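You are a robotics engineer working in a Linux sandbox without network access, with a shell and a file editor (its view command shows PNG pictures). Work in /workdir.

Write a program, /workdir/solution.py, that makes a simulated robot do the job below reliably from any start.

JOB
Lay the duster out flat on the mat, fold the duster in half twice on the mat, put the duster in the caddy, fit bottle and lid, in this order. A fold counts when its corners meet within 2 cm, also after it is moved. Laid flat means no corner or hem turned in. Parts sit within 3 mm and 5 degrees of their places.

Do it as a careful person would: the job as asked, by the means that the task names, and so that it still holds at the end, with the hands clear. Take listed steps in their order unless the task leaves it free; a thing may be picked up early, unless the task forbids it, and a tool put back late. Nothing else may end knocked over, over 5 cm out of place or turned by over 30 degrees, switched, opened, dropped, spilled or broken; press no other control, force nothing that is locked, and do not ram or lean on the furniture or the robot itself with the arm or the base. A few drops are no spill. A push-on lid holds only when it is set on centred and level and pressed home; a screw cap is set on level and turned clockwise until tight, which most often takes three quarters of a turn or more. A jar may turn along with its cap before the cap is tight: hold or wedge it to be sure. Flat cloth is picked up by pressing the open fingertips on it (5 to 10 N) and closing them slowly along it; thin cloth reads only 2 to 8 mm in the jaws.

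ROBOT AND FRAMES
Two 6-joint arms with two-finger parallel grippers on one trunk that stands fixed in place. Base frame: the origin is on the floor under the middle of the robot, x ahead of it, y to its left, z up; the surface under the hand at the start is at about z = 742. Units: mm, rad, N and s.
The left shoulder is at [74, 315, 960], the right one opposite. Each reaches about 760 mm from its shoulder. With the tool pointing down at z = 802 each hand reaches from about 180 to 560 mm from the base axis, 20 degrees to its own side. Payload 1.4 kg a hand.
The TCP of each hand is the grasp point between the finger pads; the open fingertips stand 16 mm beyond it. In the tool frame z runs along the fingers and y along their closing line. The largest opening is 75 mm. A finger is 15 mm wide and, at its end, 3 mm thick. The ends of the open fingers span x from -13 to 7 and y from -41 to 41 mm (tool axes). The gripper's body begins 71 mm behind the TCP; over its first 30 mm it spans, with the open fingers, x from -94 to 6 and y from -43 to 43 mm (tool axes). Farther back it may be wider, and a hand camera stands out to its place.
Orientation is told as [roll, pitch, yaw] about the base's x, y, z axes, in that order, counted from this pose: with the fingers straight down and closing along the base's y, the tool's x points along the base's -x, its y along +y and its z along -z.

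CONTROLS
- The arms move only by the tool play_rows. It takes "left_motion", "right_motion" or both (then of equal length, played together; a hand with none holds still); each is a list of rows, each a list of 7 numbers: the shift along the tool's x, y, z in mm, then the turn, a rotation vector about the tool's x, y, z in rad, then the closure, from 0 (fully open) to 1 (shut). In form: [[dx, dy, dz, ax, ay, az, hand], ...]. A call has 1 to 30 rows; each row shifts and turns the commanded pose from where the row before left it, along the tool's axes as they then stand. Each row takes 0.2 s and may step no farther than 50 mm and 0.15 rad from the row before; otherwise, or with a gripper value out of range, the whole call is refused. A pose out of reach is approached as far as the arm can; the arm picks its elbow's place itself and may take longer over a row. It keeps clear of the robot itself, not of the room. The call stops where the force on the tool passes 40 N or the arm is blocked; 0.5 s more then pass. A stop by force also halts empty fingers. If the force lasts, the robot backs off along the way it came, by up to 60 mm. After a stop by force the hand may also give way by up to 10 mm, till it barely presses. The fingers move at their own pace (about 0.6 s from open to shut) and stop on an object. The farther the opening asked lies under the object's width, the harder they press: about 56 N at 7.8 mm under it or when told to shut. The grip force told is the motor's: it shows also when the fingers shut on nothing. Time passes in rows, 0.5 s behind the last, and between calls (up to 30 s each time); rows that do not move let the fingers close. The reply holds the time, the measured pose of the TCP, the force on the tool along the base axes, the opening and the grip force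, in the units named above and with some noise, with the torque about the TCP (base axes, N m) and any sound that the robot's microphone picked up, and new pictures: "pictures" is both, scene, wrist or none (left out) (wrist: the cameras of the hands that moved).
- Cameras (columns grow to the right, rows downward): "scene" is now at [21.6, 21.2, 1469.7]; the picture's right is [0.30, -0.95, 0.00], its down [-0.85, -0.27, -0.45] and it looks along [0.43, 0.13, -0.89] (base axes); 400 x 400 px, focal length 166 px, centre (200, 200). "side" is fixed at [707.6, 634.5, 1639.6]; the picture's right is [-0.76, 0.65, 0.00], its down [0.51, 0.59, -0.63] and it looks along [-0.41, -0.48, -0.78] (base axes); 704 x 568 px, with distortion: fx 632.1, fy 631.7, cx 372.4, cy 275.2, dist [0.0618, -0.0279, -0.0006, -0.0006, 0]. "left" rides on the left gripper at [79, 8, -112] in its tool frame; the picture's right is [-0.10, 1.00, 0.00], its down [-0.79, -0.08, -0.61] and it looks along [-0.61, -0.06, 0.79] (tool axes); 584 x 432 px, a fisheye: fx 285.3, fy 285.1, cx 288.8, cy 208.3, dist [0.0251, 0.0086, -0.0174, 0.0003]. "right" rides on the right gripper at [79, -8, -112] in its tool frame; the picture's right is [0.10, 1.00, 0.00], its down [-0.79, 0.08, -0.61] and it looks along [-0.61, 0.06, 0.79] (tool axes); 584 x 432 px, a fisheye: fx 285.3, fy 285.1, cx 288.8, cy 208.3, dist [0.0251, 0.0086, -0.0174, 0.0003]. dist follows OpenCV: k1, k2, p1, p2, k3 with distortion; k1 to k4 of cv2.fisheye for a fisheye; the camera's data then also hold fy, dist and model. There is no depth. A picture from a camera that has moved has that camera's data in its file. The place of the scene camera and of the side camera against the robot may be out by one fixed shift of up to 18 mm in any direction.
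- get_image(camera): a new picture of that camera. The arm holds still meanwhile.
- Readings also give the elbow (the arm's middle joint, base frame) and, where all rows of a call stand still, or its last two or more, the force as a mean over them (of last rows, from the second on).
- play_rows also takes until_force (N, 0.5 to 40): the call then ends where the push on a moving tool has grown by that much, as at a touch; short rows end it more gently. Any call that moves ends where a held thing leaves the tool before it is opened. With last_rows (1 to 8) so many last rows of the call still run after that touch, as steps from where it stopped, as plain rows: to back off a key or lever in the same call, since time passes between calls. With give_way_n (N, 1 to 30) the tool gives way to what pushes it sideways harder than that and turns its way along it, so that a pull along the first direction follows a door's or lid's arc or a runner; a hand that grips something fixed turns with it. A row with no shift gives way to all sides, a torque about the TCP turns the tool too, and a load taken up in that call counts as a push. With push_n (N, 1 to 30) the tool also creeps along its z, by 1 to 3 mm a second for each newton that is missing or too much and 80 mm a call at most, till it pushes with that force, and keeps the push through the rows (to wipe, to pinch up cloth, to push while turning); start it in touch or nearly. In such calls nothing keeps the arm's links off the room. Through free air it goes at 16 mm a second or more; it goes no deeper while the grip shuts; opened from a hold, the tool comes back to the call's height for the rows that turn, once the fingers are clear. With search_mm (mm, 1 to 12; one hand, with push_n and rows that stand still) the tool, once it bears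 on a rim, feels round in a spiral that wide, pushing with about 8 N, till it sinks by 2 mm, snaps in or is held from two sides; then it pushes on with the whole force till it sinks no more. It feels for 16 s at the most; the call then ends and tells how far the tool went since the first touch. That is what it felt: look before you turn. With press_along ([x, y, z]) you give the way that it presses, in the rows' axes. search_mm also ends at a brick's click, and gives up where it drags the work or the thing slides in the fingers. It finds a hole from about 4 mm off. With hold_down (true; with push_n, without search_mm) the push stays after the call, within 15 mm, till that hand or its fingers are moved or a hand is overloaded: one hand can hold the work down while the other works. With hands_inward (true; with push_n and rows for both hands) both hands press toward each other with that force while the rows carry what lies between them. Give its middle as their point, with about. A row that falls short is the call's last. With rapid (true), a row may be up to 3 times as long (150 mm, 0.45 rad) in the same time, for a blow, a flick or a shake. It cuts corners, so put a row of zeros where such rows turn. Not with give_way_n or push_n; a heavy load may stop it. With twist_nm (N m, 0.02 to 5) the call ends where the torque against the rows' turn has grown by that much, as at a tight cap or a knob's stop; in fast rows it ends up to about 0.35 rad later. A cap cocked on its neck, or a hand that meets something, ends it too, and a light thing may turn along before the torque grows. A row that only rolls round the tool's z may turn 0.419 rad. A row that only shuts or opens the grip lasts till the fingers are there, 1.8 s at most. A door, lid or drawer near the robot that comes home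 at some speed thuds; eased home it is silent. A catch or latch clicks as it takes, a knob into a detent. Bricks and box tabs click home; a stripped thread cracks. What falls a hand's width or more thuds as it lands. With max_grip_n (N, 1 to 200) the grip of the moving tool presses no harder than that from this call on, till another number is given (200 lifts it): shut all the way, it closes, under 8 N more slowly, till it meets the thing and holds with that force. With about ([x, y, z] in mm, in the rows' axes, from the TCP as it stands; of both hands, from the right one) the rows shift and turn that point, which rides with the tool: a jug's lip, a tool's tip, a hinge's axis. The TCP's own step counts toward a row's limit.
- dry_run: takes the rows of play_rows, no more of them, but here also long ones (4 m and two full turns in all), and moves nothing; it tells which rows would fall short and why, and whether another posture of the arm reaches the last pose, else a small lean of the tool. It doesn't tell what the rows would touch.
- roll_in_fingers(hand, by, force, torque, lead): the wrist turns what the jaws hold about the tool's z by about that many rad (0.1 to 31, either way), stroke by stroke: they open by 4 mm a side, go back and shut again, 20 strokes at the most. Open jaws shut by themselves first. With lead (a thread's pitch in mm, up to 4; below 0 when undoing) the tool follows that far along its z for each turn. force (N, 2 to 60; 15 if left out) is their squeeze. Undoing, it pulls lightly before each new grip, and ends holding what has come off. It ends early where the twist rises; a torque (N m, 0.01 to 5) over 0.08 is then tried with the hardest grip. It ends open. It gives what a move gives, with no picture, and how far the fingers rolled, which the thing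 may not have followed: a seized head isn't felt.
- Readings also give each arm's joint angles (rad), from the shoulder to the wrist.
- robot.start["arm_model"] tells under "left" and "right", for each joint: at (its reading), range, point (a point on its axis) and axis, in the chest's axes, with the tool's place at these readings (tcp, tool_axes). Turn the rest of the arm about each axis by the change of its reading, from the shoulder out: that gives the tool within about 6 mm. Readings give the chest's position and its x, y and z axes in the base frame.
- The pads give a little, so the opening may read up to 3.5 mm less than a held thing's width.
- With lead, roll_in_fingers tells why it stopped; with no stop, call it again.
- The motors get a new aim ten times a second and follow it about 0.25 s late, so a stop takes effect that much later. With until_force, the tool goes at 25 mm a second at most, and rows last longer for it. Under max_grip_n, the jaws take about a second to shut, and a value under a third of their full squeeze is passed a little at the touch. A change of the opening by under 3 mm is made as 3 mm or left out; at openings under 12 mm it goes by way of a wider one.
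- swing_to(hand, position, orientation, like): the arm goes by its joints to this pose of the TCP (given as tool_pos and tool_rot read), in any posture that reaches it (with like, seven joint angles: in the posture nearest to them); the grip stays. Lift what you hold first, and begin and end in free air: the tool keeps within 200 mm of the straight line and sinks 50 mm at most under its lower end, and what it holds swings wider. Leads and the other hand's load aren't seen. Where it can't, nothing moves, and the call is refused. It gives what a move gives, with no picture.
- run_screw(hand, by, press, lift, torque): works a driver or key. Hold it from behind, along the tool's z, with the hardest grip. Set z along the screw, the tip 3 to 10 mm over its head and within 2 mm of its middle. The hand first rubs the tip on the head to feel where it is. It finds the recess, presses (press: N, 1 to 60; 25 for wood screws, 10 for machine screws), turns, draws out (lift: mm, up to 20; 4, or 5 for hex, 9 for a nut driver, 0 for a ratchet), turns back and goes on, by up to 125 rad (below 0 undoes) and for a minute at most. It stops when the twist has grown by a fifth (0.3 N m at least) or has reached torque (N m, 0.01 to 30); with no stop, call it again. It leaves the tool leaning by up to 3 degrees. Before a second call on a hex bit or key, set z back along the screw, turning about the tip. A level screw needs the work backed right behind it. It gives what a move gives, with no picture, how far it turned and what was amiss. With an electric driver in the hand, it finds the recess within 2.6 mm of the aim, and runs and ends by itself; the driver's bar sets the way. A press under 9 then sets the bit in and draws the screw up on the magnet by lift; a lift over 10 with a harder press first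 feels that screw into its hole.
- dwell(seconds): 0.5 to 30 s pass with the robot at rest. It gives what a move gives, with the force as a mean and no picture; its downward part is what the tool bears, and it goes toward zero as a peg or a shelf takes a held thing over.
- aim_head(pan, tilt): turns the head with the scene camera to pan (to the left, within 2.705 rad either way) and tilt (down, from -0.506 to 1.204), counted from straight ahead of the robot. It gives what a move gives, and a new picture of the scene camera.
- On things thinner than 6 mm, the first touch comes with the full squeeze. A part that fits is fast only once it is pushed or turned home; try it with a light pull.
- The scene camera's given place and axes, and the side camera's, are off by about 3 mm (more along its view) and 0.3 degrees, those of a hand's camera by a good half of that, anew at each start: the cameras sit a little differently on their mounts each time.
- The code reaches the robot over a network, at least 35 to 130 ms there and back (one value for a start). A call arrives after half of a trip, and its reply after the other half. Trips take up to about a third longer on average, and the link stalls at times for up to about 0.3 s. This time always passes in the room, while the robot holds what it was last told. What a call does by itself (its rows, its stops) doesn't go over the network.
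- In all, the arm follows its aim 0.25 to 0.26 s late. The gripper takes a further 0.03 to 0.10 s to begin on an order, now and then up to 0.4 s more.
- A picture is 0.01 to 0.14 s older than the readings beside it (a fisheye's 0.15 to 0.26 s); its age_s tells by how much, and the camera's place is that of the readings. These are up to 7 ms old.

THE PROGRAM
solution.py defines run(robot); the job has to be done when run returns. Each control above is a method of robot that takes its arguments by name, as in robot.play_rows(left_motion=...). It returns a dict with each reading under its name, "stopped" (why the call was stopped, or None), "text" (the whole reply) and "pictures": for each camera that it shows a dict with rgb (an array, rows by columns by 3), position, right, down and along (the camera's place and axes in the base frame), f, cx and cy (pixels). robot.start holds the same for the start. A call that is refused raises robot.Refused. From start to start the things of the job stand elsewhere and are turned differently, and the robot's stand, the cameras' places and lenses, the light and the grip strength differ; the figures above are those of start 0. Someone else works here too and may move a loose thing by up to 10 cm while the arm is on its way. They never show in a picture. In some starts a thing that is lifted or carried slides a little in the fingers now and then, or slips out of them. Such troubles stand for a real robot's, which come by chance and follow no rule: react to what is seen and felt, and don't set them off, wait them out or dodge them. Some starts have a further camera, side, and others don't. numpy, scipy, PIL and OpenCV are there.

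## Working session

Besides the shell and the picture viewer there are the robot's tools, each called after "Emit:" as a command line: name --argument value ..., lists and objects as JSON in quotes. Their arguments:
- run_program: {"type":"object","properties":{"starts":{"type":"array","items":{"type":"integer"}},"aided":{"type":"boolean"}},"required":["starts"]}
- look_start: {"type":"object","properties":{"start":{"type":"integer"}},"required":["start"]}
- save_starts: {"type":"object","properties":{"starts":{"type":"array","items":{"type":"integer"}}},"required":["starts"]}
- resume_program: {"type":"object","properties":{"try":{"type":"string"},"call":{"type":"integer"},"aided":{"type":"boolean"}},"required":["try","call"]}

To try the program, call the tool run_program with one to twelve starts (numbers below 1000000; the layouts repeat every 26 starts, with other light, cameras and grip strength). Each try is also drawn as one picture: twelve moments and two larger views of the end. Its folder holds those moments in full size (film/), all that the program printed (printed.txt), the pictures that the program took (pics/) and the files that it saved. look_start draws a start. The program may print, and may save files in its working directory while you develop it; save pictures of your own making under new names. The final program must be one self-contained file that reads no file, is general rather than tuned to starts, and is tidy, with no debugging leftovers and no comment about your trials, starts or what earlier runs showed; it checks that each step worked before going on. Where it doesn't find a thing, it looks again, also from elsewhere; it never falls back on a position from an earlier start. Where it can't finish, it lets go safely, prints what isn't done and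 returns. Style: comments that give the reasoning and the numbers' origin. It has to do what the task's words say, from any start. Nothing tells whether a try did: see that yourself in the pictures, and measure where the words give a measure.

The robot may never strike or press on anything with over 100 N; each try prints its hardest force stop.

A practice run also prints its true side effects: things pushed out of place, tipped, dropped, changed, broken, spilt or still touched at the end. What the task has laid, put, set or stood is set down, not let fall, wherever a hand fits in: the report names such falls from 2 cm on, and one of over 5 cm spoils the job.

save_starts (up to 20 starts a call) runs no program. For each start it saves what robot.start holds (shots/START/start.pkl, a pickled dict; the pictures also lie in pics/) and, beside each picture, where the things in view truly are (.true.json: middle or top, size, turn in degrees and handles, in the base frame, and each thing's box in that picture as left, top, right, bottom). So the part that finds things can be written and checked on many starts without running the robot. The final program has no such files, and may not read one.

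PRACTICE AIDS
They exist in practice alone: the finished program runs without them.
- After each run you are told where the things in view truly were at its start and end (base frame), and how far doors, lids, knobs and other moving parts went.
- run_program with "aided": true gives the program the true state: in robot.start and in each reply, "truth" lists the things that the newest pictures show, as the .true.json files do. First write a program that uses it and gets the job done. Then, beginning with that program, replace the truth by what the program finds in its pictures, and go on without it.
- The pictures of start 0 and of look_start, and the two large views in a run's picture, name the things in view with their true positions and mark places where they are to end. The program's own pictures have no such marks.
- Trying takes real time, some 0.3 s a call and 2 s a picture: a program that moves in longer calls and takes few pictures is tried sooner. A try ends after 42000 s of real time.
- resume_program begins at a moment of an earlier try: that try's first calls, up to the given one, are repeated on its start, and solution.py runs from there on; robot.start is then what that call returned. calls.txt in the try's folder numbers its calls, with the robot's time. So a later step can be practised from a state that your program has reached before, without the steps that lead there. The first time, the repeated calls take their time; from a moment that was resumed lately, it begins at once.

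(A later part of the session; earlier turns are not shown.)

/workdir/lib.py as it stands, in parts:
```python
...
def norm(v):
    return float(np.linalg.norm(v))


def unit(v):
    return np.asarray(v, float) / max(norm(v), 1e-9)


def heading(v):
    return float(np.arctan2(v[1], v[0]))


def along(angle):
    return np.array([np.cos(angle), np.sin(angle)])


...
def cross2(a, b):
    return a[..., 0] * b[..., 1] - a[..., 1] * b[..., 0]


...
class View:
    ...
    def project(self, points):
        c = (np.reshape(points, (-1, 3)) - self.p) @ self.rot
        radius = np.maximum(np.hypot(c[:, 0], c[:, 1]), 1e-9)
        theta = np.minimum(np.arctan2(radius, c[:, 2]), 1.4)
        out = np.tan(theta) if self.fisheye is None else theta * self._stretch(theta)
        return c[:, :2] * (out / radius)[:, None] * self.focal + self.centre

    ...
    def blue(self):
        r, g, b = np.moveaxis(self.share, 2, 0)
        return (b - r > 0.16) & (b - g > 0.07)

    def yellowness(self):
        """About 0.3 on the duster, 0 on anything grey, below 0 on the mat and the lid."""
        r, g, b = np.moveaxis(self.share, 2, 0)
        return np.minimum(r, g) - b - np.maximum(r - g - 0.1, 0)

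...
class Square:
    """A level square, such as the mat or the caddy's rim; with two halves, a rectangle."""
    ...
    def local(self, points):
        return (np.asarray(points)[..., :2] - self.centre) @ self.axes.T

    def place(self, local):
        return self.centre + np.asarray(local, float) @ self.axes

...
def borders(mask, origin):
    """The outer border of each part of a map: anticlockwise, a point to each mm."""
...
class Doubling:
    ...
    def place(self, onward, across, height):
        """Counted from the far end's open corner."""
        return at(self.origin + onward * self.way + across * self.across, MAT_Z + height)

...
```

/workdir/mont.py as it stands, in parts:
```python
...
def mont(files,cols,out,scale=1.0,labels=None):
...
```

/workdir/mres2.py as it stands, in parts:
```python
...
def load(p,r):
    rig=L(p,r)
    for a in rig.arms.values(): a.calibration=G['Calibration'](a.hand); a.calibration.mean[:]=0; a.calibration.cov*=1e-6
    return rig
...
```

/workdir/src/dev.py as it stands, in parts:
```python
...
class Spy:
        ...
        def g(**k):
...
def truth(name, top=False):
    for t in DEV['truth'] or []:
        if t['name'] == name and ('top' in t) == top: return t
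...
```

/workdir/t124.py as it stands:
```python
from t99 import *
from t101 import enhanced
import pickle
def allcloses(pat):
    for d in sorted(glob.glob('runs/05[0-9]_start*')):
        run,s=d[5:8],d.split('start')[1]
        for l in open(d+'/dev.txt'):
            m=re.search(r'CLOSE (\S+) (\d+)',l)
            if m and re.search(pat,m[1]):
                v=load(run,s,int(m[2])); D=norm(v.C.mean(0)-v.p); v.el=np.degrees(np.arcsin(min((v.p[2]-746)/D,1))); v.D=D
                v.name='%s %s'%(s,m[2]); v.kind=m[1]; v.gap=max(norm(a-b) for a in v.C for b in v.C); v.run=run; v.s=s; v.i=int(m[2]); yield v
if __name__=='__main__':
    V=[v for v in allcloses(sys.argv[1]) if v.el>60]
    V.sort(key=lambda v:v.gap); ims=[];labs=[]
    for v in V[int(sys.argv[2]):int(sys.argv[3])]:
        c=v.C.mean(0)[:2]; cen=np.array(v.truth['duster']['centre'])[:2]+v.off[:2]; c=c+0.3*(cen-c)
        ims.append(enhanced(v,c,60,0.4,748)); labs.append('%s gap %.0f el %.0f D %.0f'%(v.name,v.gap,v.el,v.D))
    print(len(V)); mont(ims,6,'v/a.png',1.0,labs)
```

```bash
cd /workdir; cat > t125.py <<'E'
from t124 import *
from itertools import product
def stacked(view, tip, inward, z=748, dbg=False, TH=0.012, L=50):
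    square = Square(tip + 14 * inward, heading(inward) - np.pi / 4, 55)
    grid = np.stack(np.meshgrid(*[np.arange(-55, 55.1, 0.5)] * 2, indexing="ij"), -1)
    places = square.place(grid.reshape(-1, 2))
    uv = view.project(np.c_[places, np.full(len(places), z)]).reshape(grid.shape).astype(np.float32)
    light, yellow, cov = (cv2.remap(image.astype(np.float32), uv, None, cv2.INTER_LINEAR) for image in (view.smooth[..., :2].sum(2), view.yellowness(), view.covered & ~view.yellow() & ~view.blue()))
    cloth = yellow > 0.11
    hidden = ndimage.binary_dilation(cov > 0.5, iterations=8)
    light = np.where(cloth, np.log(light + 10), 0).astype(np.float32)
    arms = []
    for axis in (0, 1):
        img = light if axis == 0 else light.T
        step = np.clip(ndimage.gaussian_filter(img, (1.5, 1.0), order=(1, 0)) * 2, -0.03, 0.03)   # per mm
        step = step - np.clip(ndimage.gaussian_filter(step, (7, 1)), 0, 0)
        step = step * ~(hidden if axis == 0 else hidden.T)
        best = np.full(img.shape, -1, np.float32)
        for slope in np.arange(-0.3, 0.31, 0.06):
            k = np.zeros((2 * L + 1, 2 * L + 1), np.float32)
            j = np.arange(4, L + 1); k[L + np.round(slope * j).astype(int), L + j] = 1 / len(j)
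            best = np.maximum(best, cv2.filter2D(step, -1, k, borderType=cv2.BORDER_CONSTANT))
        arms.append(best if axis == 0 else best.T)
    score = np.minimum(*arms)
    tot = ndimage.gaussian_filter(arms[0] + arms[1], 1) * (score > TH)
    peaks = np.argwhere((tot > 0) & (tot == ndimage.maximum_filter(tot, 9)))
    P = [(grid[tuple(p)], score[tuple(p)]) for p in peaks]
    Q = []
    for border in borders(cloth, np.zeros(2)):
        ahead, behind = np.roll(border, -6, axis=0) - border, border - np.roll(border, 6, axis=0)
        bend = np.arctan2(cross2(behind, ahead), np.sum(behind * ahead, axis=1))
        for i in np.flatnonzero((bend > 0.6) & (bend == ndimage.maximum_filter1d(bend, 9, mode="wrap"))):
            c = np.round(border[i]).astype(int)
            if not hidden[tuple(c)] and c.max() < 215 and unit(behind[i] - ahead[i]) @ (-0.707, -0.707) > 0.8: Q.append(border[i] / 2 - 55)
    return square, P, Q, light, cloth, score
if __name__=='__main__':
    V=[v for v in allcloses(sys.argv[1]) if v.el>60 and v.gap<60]
    V.sort(key=lambda v:v.gap); ims=[];labs=[]
    for v in V:
        c=v.C.mean(0)[:2]; cen=np.array(v.truth['duster']['centre'])[:2]+v.off[:2]
        inward=unit(cen-c)
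        if v.kind=='caddy': inward=along(np.radians(v.truth['caddyT']['yaw']+90)-np.pi/4); inward*=np.sign(inward@(cen-c))
        sq,P,Q,light,cloth,score=stacked(v,c,inward)
        pts=[p for p,_ in P]+Q; sp=max([norm(a-b) for a in pts for b in pts]+[0])
        flat=max(norm((a-b)[:2]) for a in v.C for b in v.C)
        print('%s gap %.0f flat %.0f dz %.0f seen %.0f'%(v.name,v.gap,flat,np.ptp(v.C[:,2]),sp))
        bg=np.median(light[cloth]); g=np.clip(140+(cv2.GaussianBlur(light,(0,0),.8)-bg)*500,0,255).astype(np.uint8); g=cv2.cvtColor(g,cv2.COLOR_GRAY2BGR); g[~cloth]=(90,40,20)
        px=lambda p:(int(round((p[1]+55)*2)),int(round((p[0]+55)*2)))
        for p,s in P: cv2.circle(g,px(p),3,(0,0,255) if s>0.018 else (0,160,255),1)
        for p in Q: cv2.circle(g,px(p),2,(0,255,0),-1)
        ims.append(g); labs.append('%s g%.0f f%.0f s%.0f'%(v.name,v.gap,flat,sp))
    mont(ims,8,'v/a.png',1.0,labs)
E
python3 t125.py caddy | tr '\n' ';'
```

```text
118 72 gap 9 flat 9 dz 8 seen 9;118 76 gap 9 flat 9 dz 8 seen 47;108 68 gap 11 flat 9 dz 5 seen 53;108 72 gap 11 flat 10 dz 5 seen 61;92 59 gap 12 flat 11 dz 6 seen 49;117 55 gap 13 flat 12 dz 5 seen 66;113 73 gap 14 flat 13 dz 8 seen 66;113 69 gap 14 flat 13 dz 7 seen 61;117 59 gap 14 flat 13 dz 5 seen 49;111 60 gap 15 flat 11 dz 10 seen 59;111 64 gap 15 flat 13 dz 9 seen 47;74 85 gap 16 flat 16 dz 9 seen 56;91 67 gap 17 flat 14 dz 11 seen 74;106 73 gap 17 flat 17 dz 10 seen 61;106 77 gap 17 flat 17 dz 10 seen 39;103 68 gap 17 flat 17 dz 15 seen 83;103 72 gap 18 flat 17 dz 14 seen 51;77 78 gap 20 flat 20 dz 6 seen 57;95 57 gap 21 flat 20 dz 9 seen 52;90 60 gap 21 flat 21 dz 6 seen 53;97 66 gap 22 flat 21 dz 7 seen 30;104 67 gap 22 flat 18 dz 14 seen 75;104 71 gap 22 flat 18 dz 14 seen 75;109 63 gap 23 flat 23 dz 6 seen 59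;109 67 gap 24 flat 23 dz 6 seen 67;93 70 gap 27 flat 26 dz 8 seen 83;75 90 gap 28 flat 26 dz 13 seen 73;121 59 gap 29 flat 25 dz 16 seen 34;121 55 gap 29 flat 26 dz 16 seen 47;105 73 gap 30 flat 29 dz 8 seen 75;105 69 gap 30 flat 29 dz 9 seen 66;107 64 gap 30 flat 30 dz 9 seen 44;84 65 gap 30 flat 26 dz 20 seen 58;107 68 gap 31 flat 31 dz 8 seen 70;96 55 gap 32 flat 31 dz 7 seen 52;79 67 gap 35 flat 35 dz 5 seen 35;119 84 gap 37 flat 37 dz 5 seen 62;119 80 gap 38 flat 38 dz 4 seen 51;
```

View /workdir/v/a.png

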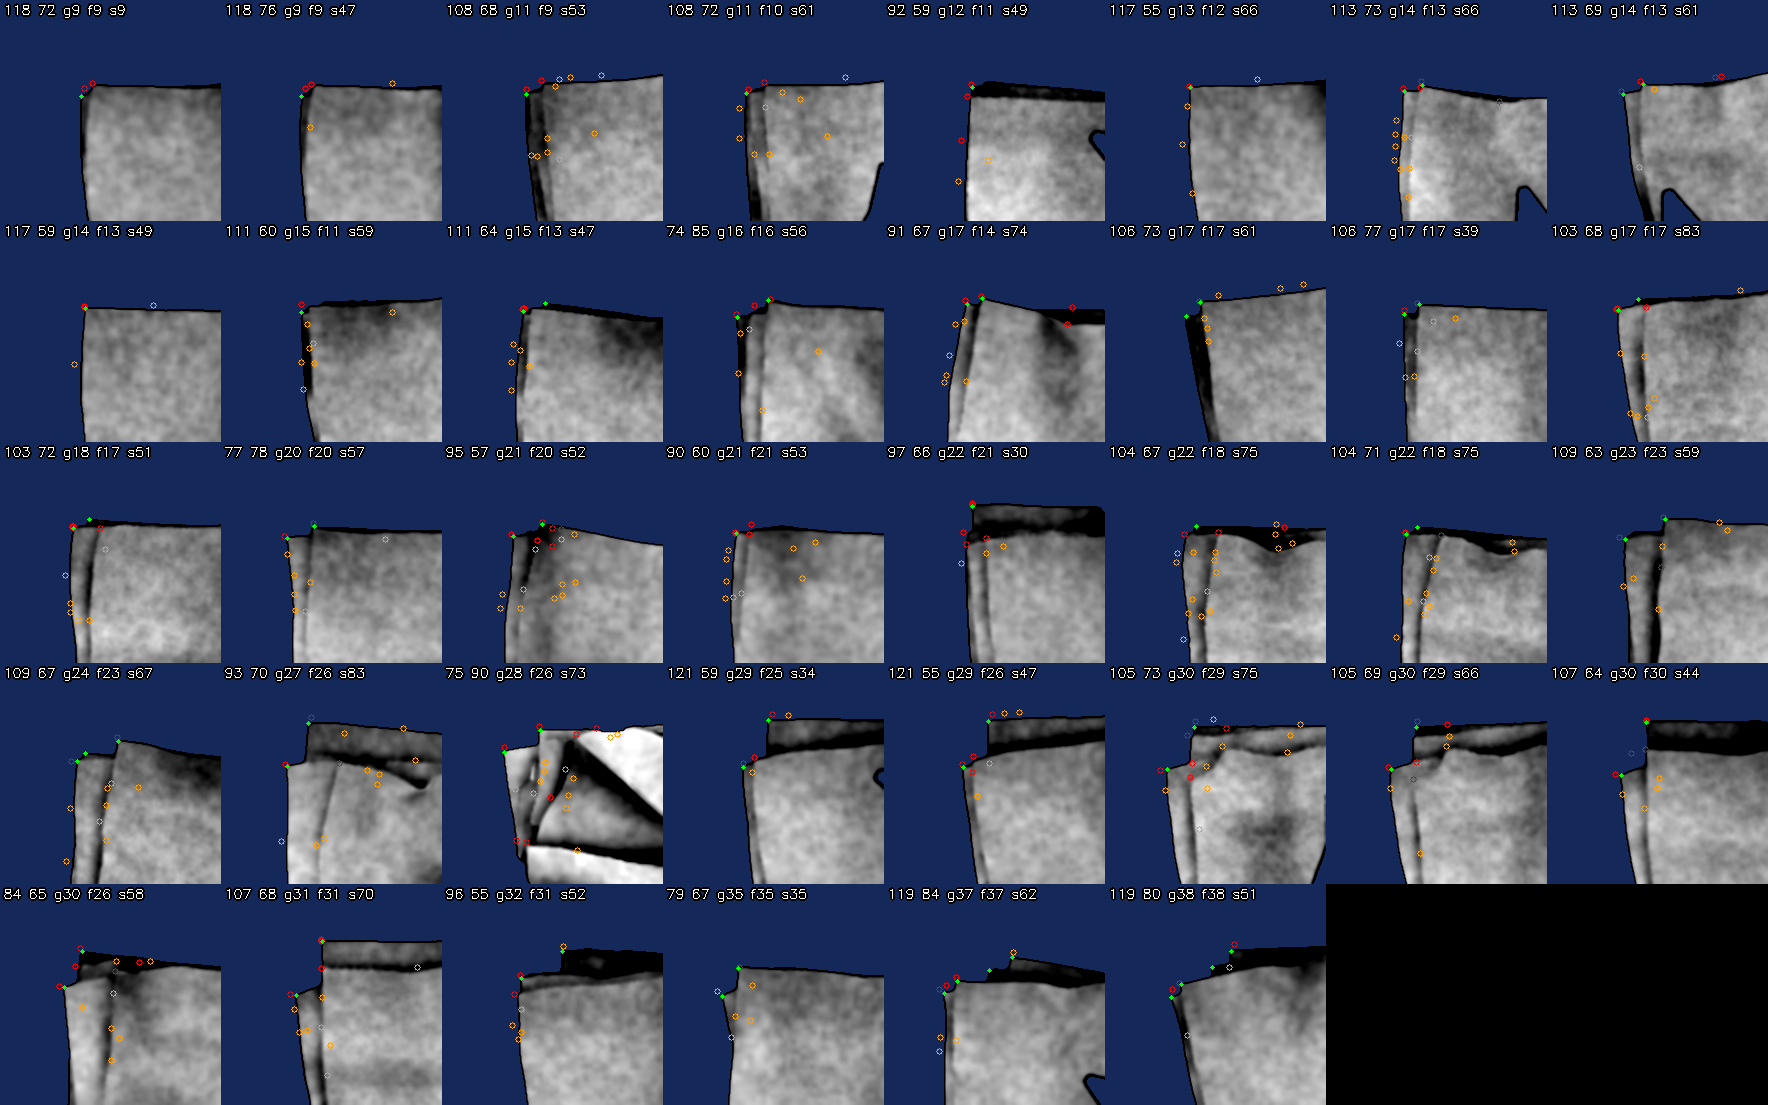

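```bash
cd /workdir; cat > t125.py <<'E'
from t124 import *
from itertools import product
def stacked(view, tip, inward, z=748, TH=0.011, L=80, CL=0.025):
    square = Square(tip + 20 * inward, heading(inward) - np.pi / 4, 55)
    grid = np.stack(np.meshgrid(*[np.arange(-55, 55.1, 0.5)] * 2, indexing="ij"), -1)
    places = square.place(grid.reshape(-1, 2))
    uv = view.project(np.c_[places, np.full(len(places), z)]).reshape(grid.shape).astype(np.float32)
    light, yellow, cov = (cv2.remap(image.astype(np.float32), uv, None, cv2.INTER_LINEAR) for image in (view.smooth[..., :2].sum(2), view.yellowness(), view.covered & ~view.yellow() & ~view.blue()))
    cloth = yellow > 0.11
    hidden = ndimage.binary_dilation(cov > 0.5, iterations=8)
    light = np.log(light + 10)
    light = np.where(cloth, light, np.median(light[cloth])-0.5).astype(np.float32)
    arms = []
    for axis in (0, 1):
        img = light if axis == 0 else light.T
        step = ndimage.gaussian_filter(img, (1.5, 2.0), order=(1, 0)) * 2   # per mm
        step = np.clip(step, -CL/2, CL)
        step = step * ~(hidden if axis == 0 else hidden.T)
        step = ndimage.maximum_filter1d(step,3,axis=0)
        best = np.full(img.shape, -1, np.float32)
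        def line(slope,j0,j1,base=0):
            k = np.zeros((2 * L + 1, 2 * L + 1), np.float32)
            j = np.arange(j0, j1); k[L + np.round(slope * j + base).astype(int), L + j] = 1 / len(j)
            return cv2.filter2D(step, -1, k, borderType=cv2.BORDER_CONSTANT)
        for slope in np.arange(-0.28, 0.29, 0.04):
            best = np.maximum(best, np.minimum(line(slope,6,L//2),line(slope,L//2,L)))
        arms.append(best if axis == 0 else best.T)
    score = np.minimum(*arms)
    tot = ndimage.gaussian_filter(arms[0] + arms[1], 1) * (score > TH) * cloth
    peaks = np.argwhere((tot > 0) & (tot == ndimage.maximum_filter(tot, 9)))
    P = [(grid[tuple(p)], score[tuple(p)]) for p in peaks]
    Q = []
    for border in borders(cloth, np.zeros(2)):
        ahead, behind = np.roll(border, -6, axis=0) - border, border - np.roll(border, 6, axis=0)
        bend = np.arctan2(cross2(behind, ahead), np.sum(behind * ahead, axis=1))
        for i in np.flatnonzero((bend > 0.6) & (bend == ndimage.maximum_filter1d(bend, 9, mode="wrap"))):
            c = np.round(border[i]).astype(int)
            if not hidden[tuple(c)] and c.max() < 215 and unit(behind[i] - ahead[i]) @ (-0.707, -0.707) > 0.8: Q.append(border[i] / 2 - 55)
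    return square, P, Q, light, cloth, score
if __name__=='__main__':
    V=[v for v in allcloses(sys.argv[1]) if v.el>61 and v.gap<60]
    V.sort(key=lambda v:v.gap); ims=[];labs=[]
    for v in V:
        c=v.C.mean(0)[:2]; cen=np.array(v.truth['duster']['centre'])[:2]+v.off[:2]
        inward=unit(cen-c)
        if v.kind=='caddy': inward=along(np.radians(v.truth['caddyT']['yaw']+90)-np.pi/4); inward*=np.sign(inward@(cen-c))
        sq,P,Q,light,cloth,score=stacked(v,c,inward)
        pts=[p for p,s in P if s>0.016]+Q; sp=max([norm(a-b) for a in pts for b in pts]+[0])
        flat=max(norm((a-b)[:2]) for a in v.C for b in v.C)
        print('%s g%.0f f%.0f dz%.0f s%.0f'%(v.name,v.gap,flat,np.ptp(v.C[:,2]),sp))
        bg=np.median(light[cloth]); g=np.clip(140+(cv2.GaussianBlur(light,(0,0),.8)-bg)*500,0,255).astype(np.uint8); g=cv2.cvtColor(g,cv2.COLOR_GRAY2BGR); g[~cloth]=(90,40,20)
        px=lambda p:(int(round((p[1]+55)*2)),int(round((p[0]+55)*2)))
        for p,s in P: cv2.circle(g,px(p),3,(0,0,255) if s>0.016 else (0,160,255),1)
        for p in Q: cv2.circle(g,px(p),2,(0,255,0),-1)
        ims.append(g); labs.append('%s g%.0f f%.0f s%.0f'%(v.name,v.gap,flat,sp))
    mont(ims,8,'v/a.png',1.0,labs)
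E
python3 t125.py caddy >/dev/null
```

```text
(no output)
```

View /workdir/v/a.png

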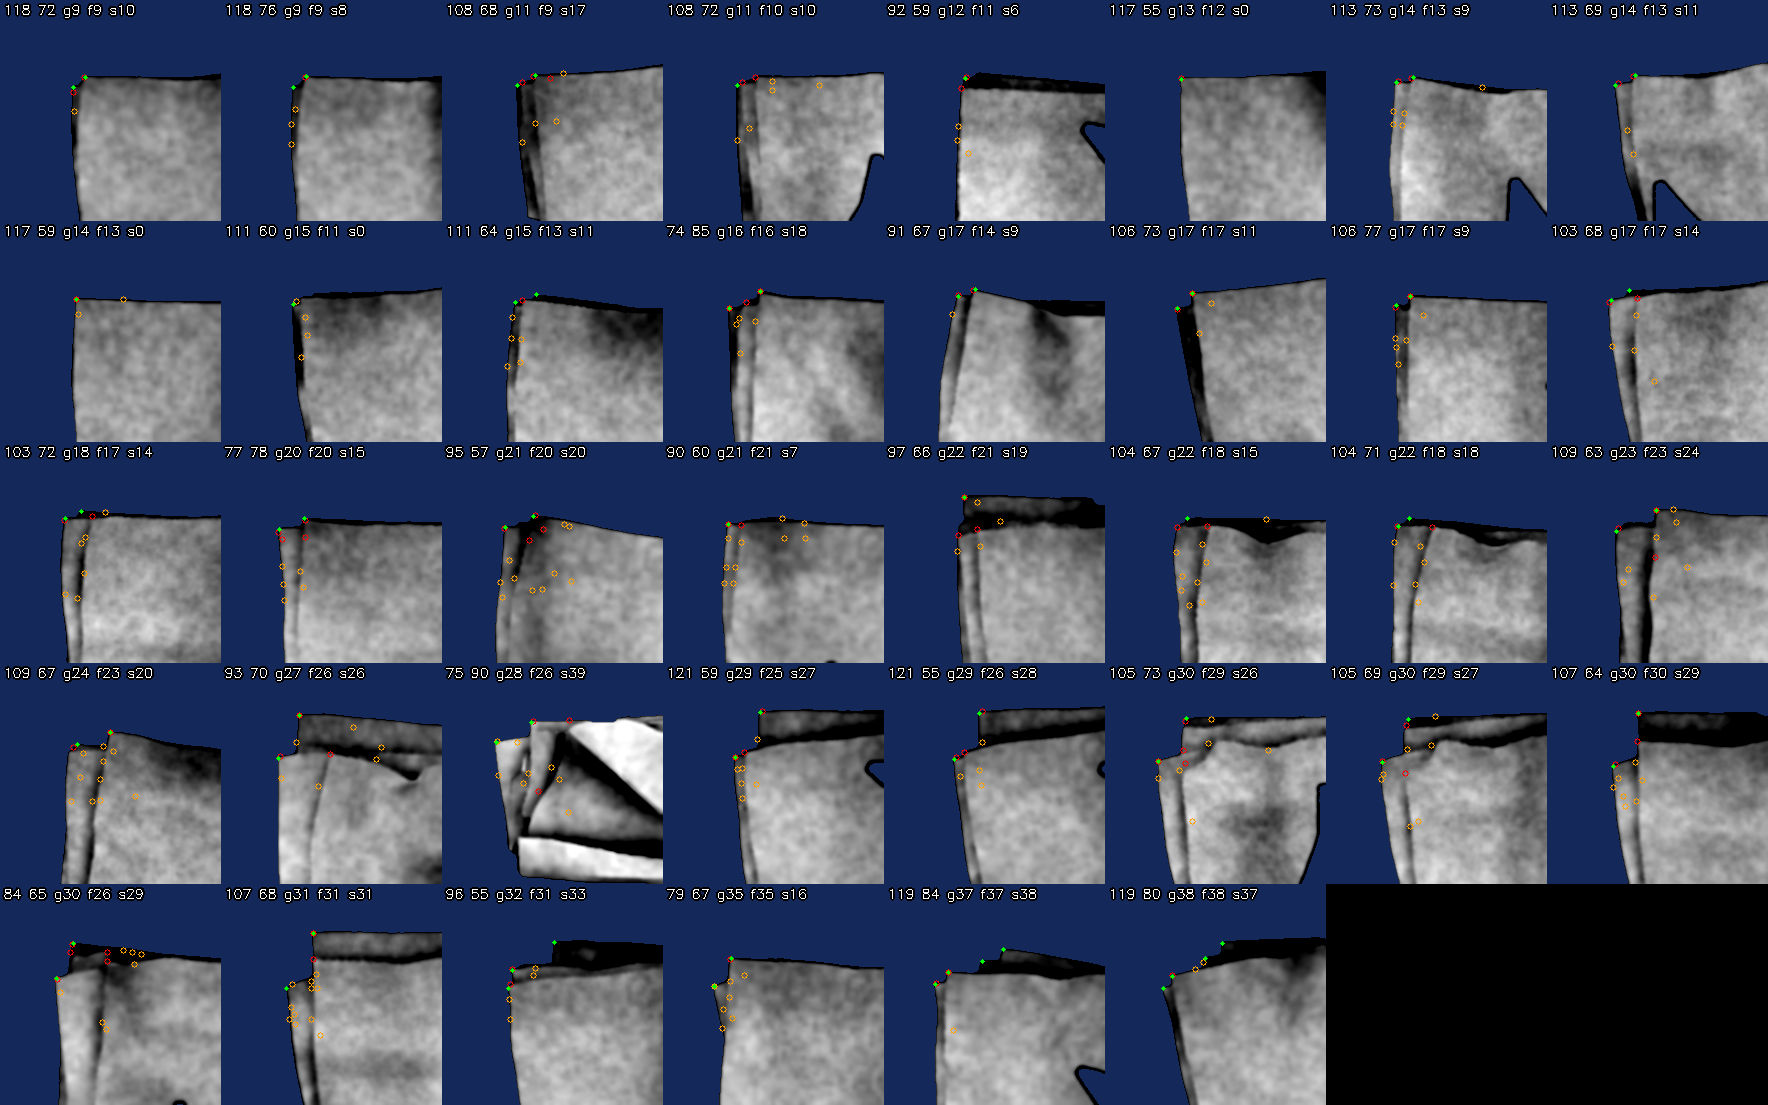

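```bash
cd /workdir; python3 t125.py packet >/dev/null
```

```text
(no output)
```

View /workdir/v/a.png

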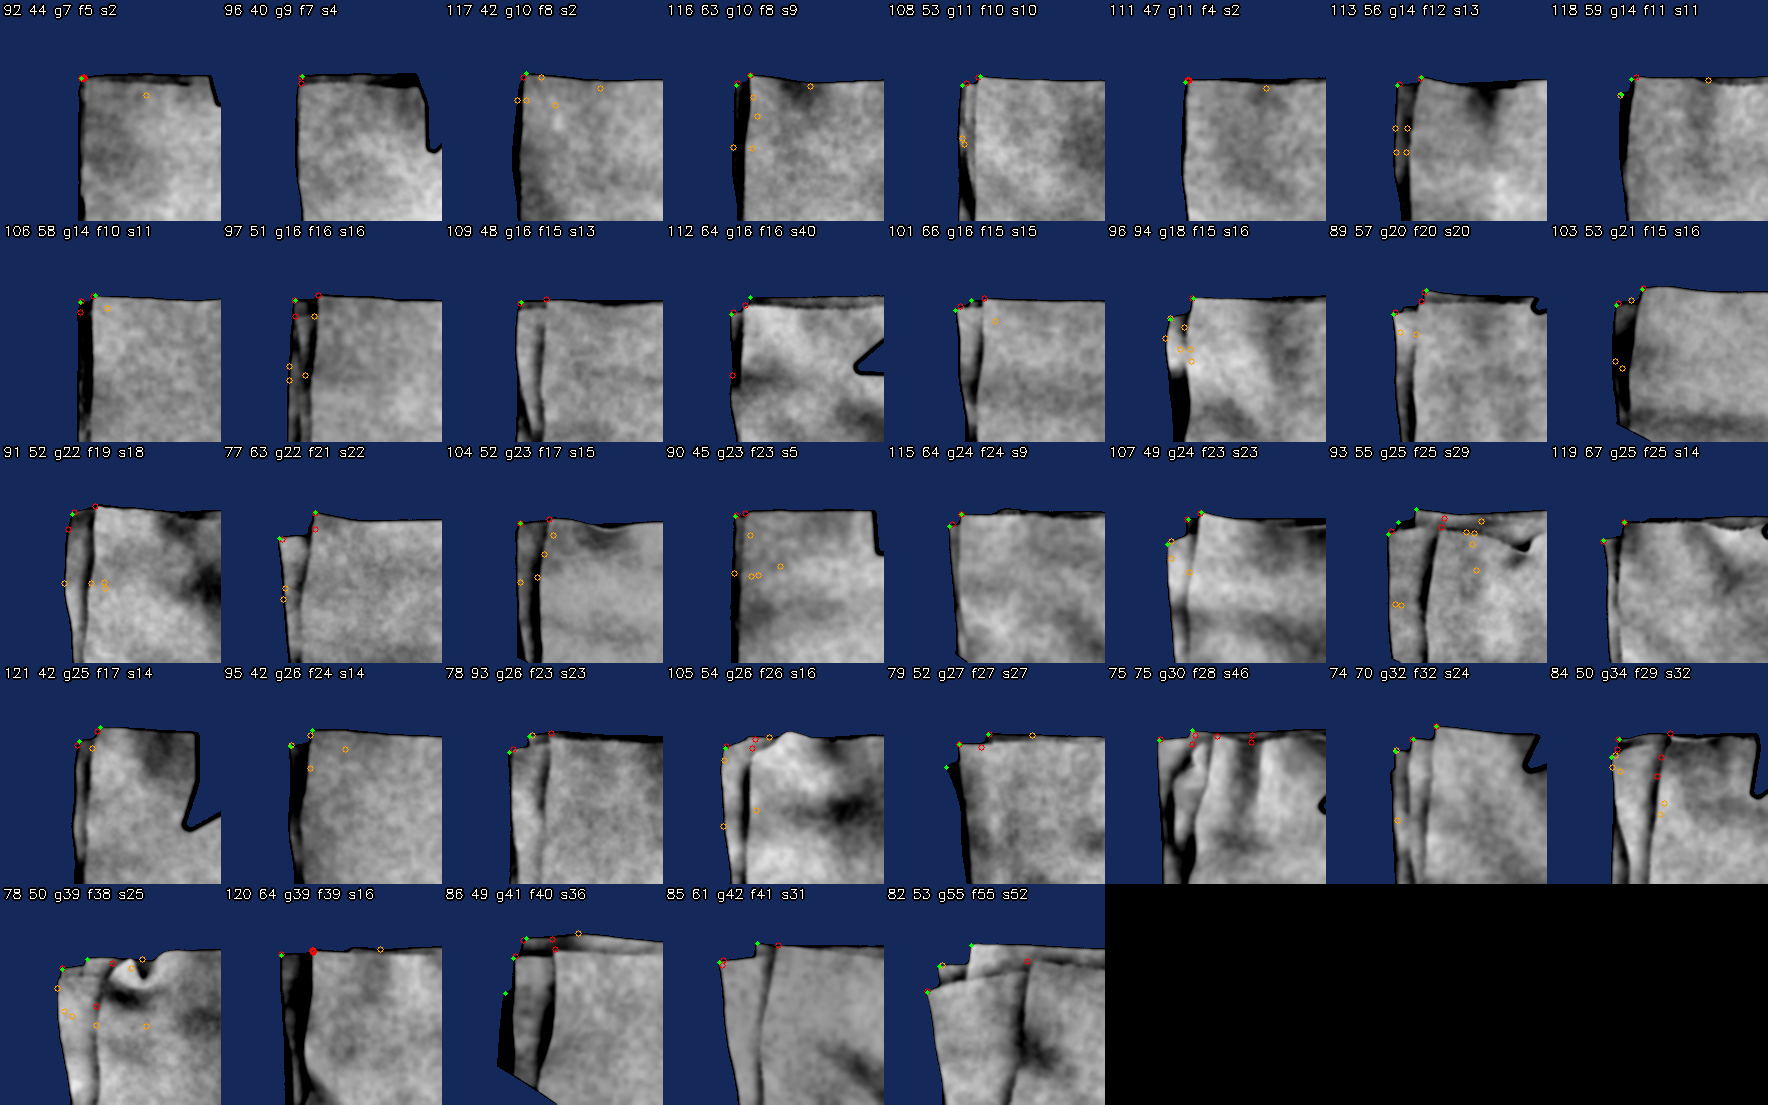

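```bash
cd /workdir; cat > t126.py <<'E'
from t125 import *
rows=pickle.load(open('strips.pkl','rb')); ims=[];labs=[]
rows=[r for r in rows if r['run']>='050']
for r in sorted(rows,key=lambda r:max(r['near'],r['far'])):
    v=load(r['run'],r['s'],r['ids'][0]); b=r['box']; s=np.sign(b.axes[1][0]); out=[]
    l=b.local(r['border']); op=l[l[:,0]<-b.half[0]+45]
    for g,key in ((-s,'near'),(s,'far')):
        c=b.place(b.half*(-1,g)); inward=unit(b.axes[0]-g*b.axes[1])
        sq,P,Q,light,cloth,score=stacked(v,c,inward,z=745)
        pts=[p for p,s_ in P if s_>0.016]+Q; sp=max([norm(a-b_) for a in pts for b_ in pts]+[0]); out.append(sp)
        bg=np.median(light[cloth]); gi=np.clip(140+(cv2.GaussianBlur(light,(0,0),.8)-bg)*500,0,255).astype(np.uint8); gi=cv2.cvtColor(gi,cv2.COLOR_GRAY2BGR); gi[~cloth]=(90,40,20)
        px=lambda p:(int(round((p[1]+55)*2)),int(round((p[0]+55)*2)))
        for p,s_ in P: cv2.circle(gi,px(p),3,(0,0,255) if s_>0.016 else (0,160,255),1)
        for p in Q: cv2.circle(gi,px(p),2,(0,255,0),-1)
        ims.append(gi[40:190,40:190]); labs.append('%s %s%.0f s%.0f'%(r['s'],key[0],r[key],sp))
    print('%s near %.0f/%.0f far %.0f/%.0f L %.0f;'%(r['s'],r['near'],out[0],r['far'],out[1],np.ptp(op[:,1])),end=' ')
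mont(ims,12,'v/a.png',1.0,labs)
E
python3 t126.py
```

```text
121 near 3/0 far 1/4 L 299; 82 near 4/23 far 2/0 L 297; 109 near 4/1 far 2/0 L 303; 97 near 4/7 far 4/1 L 304; 96 near 3/1 far 5/3 L 298; 118 near 2/0 far 6/1 L 298; 119 near 6/0 far 2/1 L 301; 101 near 6/0 far 5/0 L 304; 92 near 6/0 far 5/1 L 302; 104 near 3/1 far 6/1 L 302; 116 near 2/1 far 6/1 L 300; 108 near 2/1 far 7/1 L 303; 106 near 6/1 far 7/0 L 301; 117 near 6/0 far 9/0 L 301; 111 near 9/1 far 7/0 L 302; 94 near 9/1 far 2/0 L 303; 77 near 10/1 far 9/0 L 307; 102 near 6/0 far 10/0 L 300; 96 near 10/0 far 4/0 L 301; 98 near 12/2 far 9/0 L 301; 79 near 9/1 far 12/0 L 304; 107 near 3/1 far 12/1 L 300; 80 near 13/1 far 7/0 L 300; 113 near 3/1 far 13/13 L 300; 93 near 15/13 far 4/1 L 301; 89 near 15/16 far 14/11 L 304; 80 near 9/9 far 16/0 L 298; 75 near 10/0 far 17/0 L 303; 84 near 17/2 far 3/1 L 299; 87 near 5/1 far 18/0 L 306; 110 near 18/18 far 19/2 L 308; 103 near 19/0 far 8/2 L 302; 78 near 13/2 far 21/18 L 308; 105 near 13/0 far 21/0 L 302; 74 near 15/1 far 21/21 L 313; 78 near 22/20 far 10/0 L 308; 90 near 22/1 far 3/1 L 305; 112 near 6/0 far 27/23 L 303; 115 near 29/0 far 17/1 L 310; 85 near 29/0 far 6/0 L 302; 91 near 10/1 far 30/1 L 303; 95 near 31/31 far 7/0 L 298; 120 near 4/0 far 34/1 L 303; 86 near 41/0 far 11/0 L 305; 
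```

View /workdir/v/a.png

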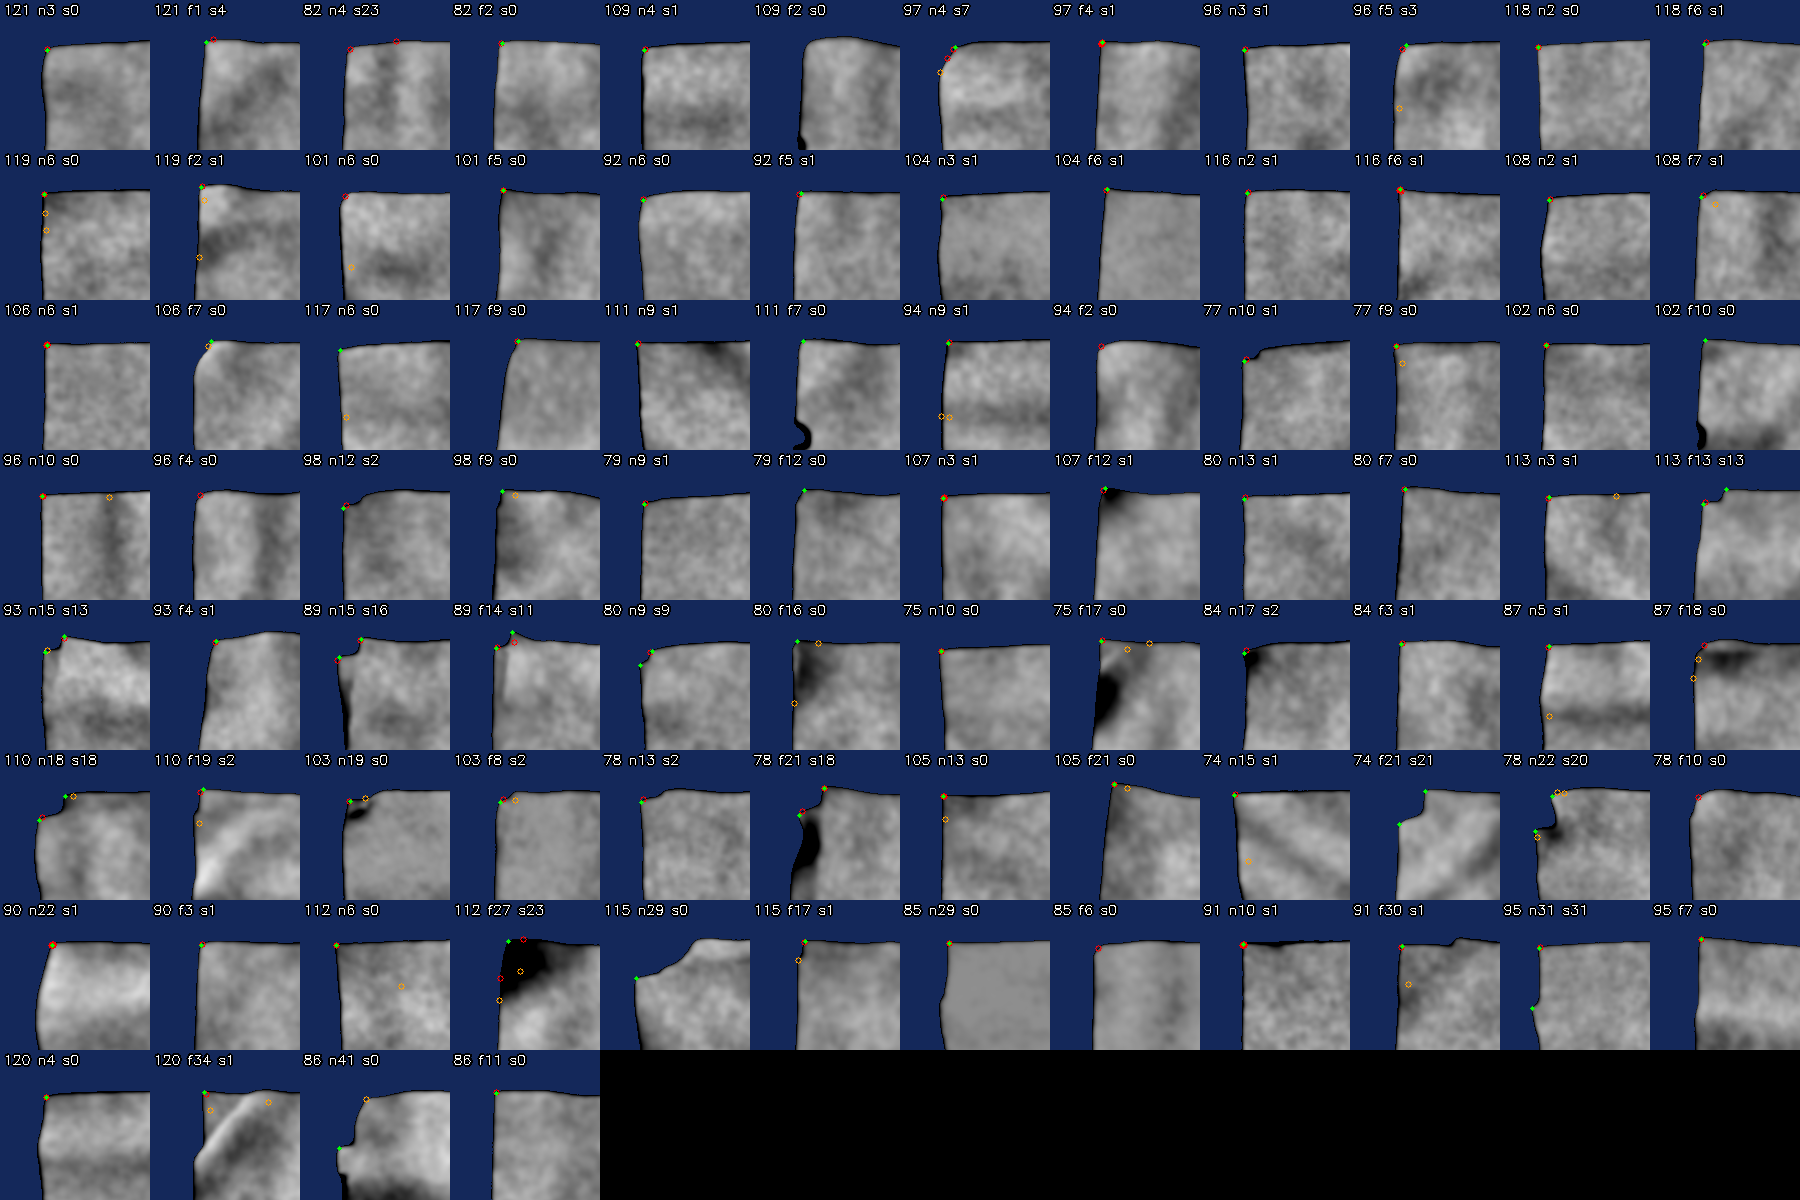

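```bash
cd /workdir; head -20 runs/056_start118/calls.txt | cut -c1-200; sed -n '100,180p' runs/056_start118/calls.txt | cut -c1-110; python3 sm.py 056 | cut -c1-260
```

```text
1 2.3 s play_rows
2 3.5 s aim_head
3 10.2 s play_rows
4 10.3 s get_image
5 10.5 s get_image
6 15.5 s play_rows
7 15.6 s get_image
8 15.9 s get_image
9 19.6 s play_rows
10 23.6 s play_rows
11 23.7 s get_image
12 27.9 s play_rows
13 28.0 s get_image
14 30.7 s play_rows
15 35.6 s play_rows
16 35.7 s get_image
17 43.9 s play_rows
18 44.0 s get_image
19 44.2 s get_image
20 49.1 s play_rows
100 231.3 s play_rows
101 232.8 s play_rows
102 237.6 s play_rows
103 238.8 s play_rows
104 240.3 s play_rows
105 241.4 s play_rows
106 242.5 s play_rows
107 243.5 s play_rows
108 244.6 s play_rows
109 251.6 s play_rows
110 253.0 s play_rows
111 254.2 s play_rows
112 256.5 s play_rows
113 258.1 s play_rows
114 259.5 s play_rows
115 264.4 s play_rows
116 264.5 s get_image
117 267.4 s play_rows
118 267.5 s get_image
119 269.3 s play_rows
120 270.3 s play_rows
121 271.1 s play_rows
122 272.4 s play_rows
123 274.6 s play_rows
124 276.2 s play_rows
125 283.1 s play_rows
126 284.1 s play_rows
127 285.4 s play_rows
128 286.8 s play_rows
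129 288.1 s play_rows
130 295.2 s play_rows
131 298.5 s play_rows
132 299.7 s play_rows
133 302.0 s play_rows
134 303.9 s play_rows
135 309.8 s play_rows
136 309.9 s get_image
137 310.1 s get_image
138 316.2 s play_rows
139 316.3 s get_image
140 316.6 s get_image
141 318.4 s play_rows
142 319.4 s play_rows
143 320.3 s play_rows
144 321.5 s play_rows
145 323.8 s play_rows
146 325.3 s play_rows
147 328.9 s play_rows
148 330.2 s play_rows
149 331.3 s play_rows
150 338.4 s play_rows
151 340.0 s play_rows
152 341.2 s play_rows
153 343.5 s play_rows
154 345.4 s play_rows
155 351.5 s play_rows
156 351.6 s get_image
157 351.8 s get_image
158 358.2 s play_rows
159 359.7 s play_rows
160 360.7 s play_rows
161 361.8 s play_rows
162 363.1 s play_rows
163 365.9 s play_rows
164 368.0 s play_rows
165 369.2 s play_rows
166 371.1 s play_rows
167 372.1 s play_rows
168 374.0 s play_rows
169 379.7 s play_rows
170 379.8 s get_image
171 380.0 s get_image
172 384.4 s play_rows
173 386.1 s play_rows
174 387.1 s play_rows
175 388.2 s play_rows
176 389.4 s play_rows
177 391.7 s play_rows
178 393.6 s play_rows
179 394.7 s play_rows
180 396.7 s play_rows
110 .20 dL+.44 dL+dL+dL-.89 i.90 L+.86 i.89 i.88 L-.89 i.93 i.94 i.98 i.99 i.98 i1.00 1.00 F[146x302]18/19@712
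111 .25 dL+dL-.85 i.87 L-.89 i.93 i.99 i.98 F[147x297]6/9@362 F[149x147]11@421 F[135x152]15@490
112 .20 dL+.32 dL+dL-.89 i.88 L+.92 i.96 i.98 i1.00 i.98 i.99 i.99 .97 i.99 i1.00 F[148x297]6/27@633 F[151x149]16@694
113 .24 dL+dL-.83 i.85 i.89 xi.90 L-.91 i.97 i.99 i1.00 i1.00 .98 i.99 F[149x300]3/13@507 F[150x147]14@566 F[138x152]14@633
114 .20 dL+.37 dL+dL-.42 dL+.27 dL+.40 dL+.33 dL+.37 L+.32 dL+.36
115 .23 dL+.35 dL+dL-.43 L-.38 dL+dL-.71 L+.85 i.96 xi.99 i.99 .99 i.99 F[146x305]17/29@648 F[149x146]24@706
116 .24 dL+dL-.68 L+.90 i.95 i.98 .64 L-.83 i.90 i.96 i.95 i.97 .98 i.99 i1.00 F[147x299]2/6@610 F[150x148]10@671
117 .24 dL+.74 L-.89 i.96 i1.00 i1.00 F[148x298]6/9@310 F[146x148]10@372 F[132x150]14@447 .23 d.21 dL+.58 L-.88 i.91 i.93
118 .21 dL+dL-.58 dL+dL-.76 L+.92 i.96 i.97 i.98 i1.00 .96 i1.00 i1.00 F[144x293]2/6@594 F[148x148]14@655 F[138x152]9@729
119 .23 dL+.42 L-.77 .37 dL+.37 L-.89 i.88 L+.92 i.97 i.98 .87 i.98 i1.00 F[148x296]2/6@600 F[150x147]25@660 F[144x156]37@731
120 .19 dL+.31 L-dL+.75 L-.86 i.88 i.85 L+.81 L-.82 i.89 i.93 i.97 xi.97 i.98 F[147x299]4/34@624 F[150x148]39@691
121 .18 dL+dL-.84 i.91 xi.98 i.99 x.99 F[148x296]1/3@313 F[147x152]25@370 F[158x152]29@441 .19 dL+.40 dL+dL-.79
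```

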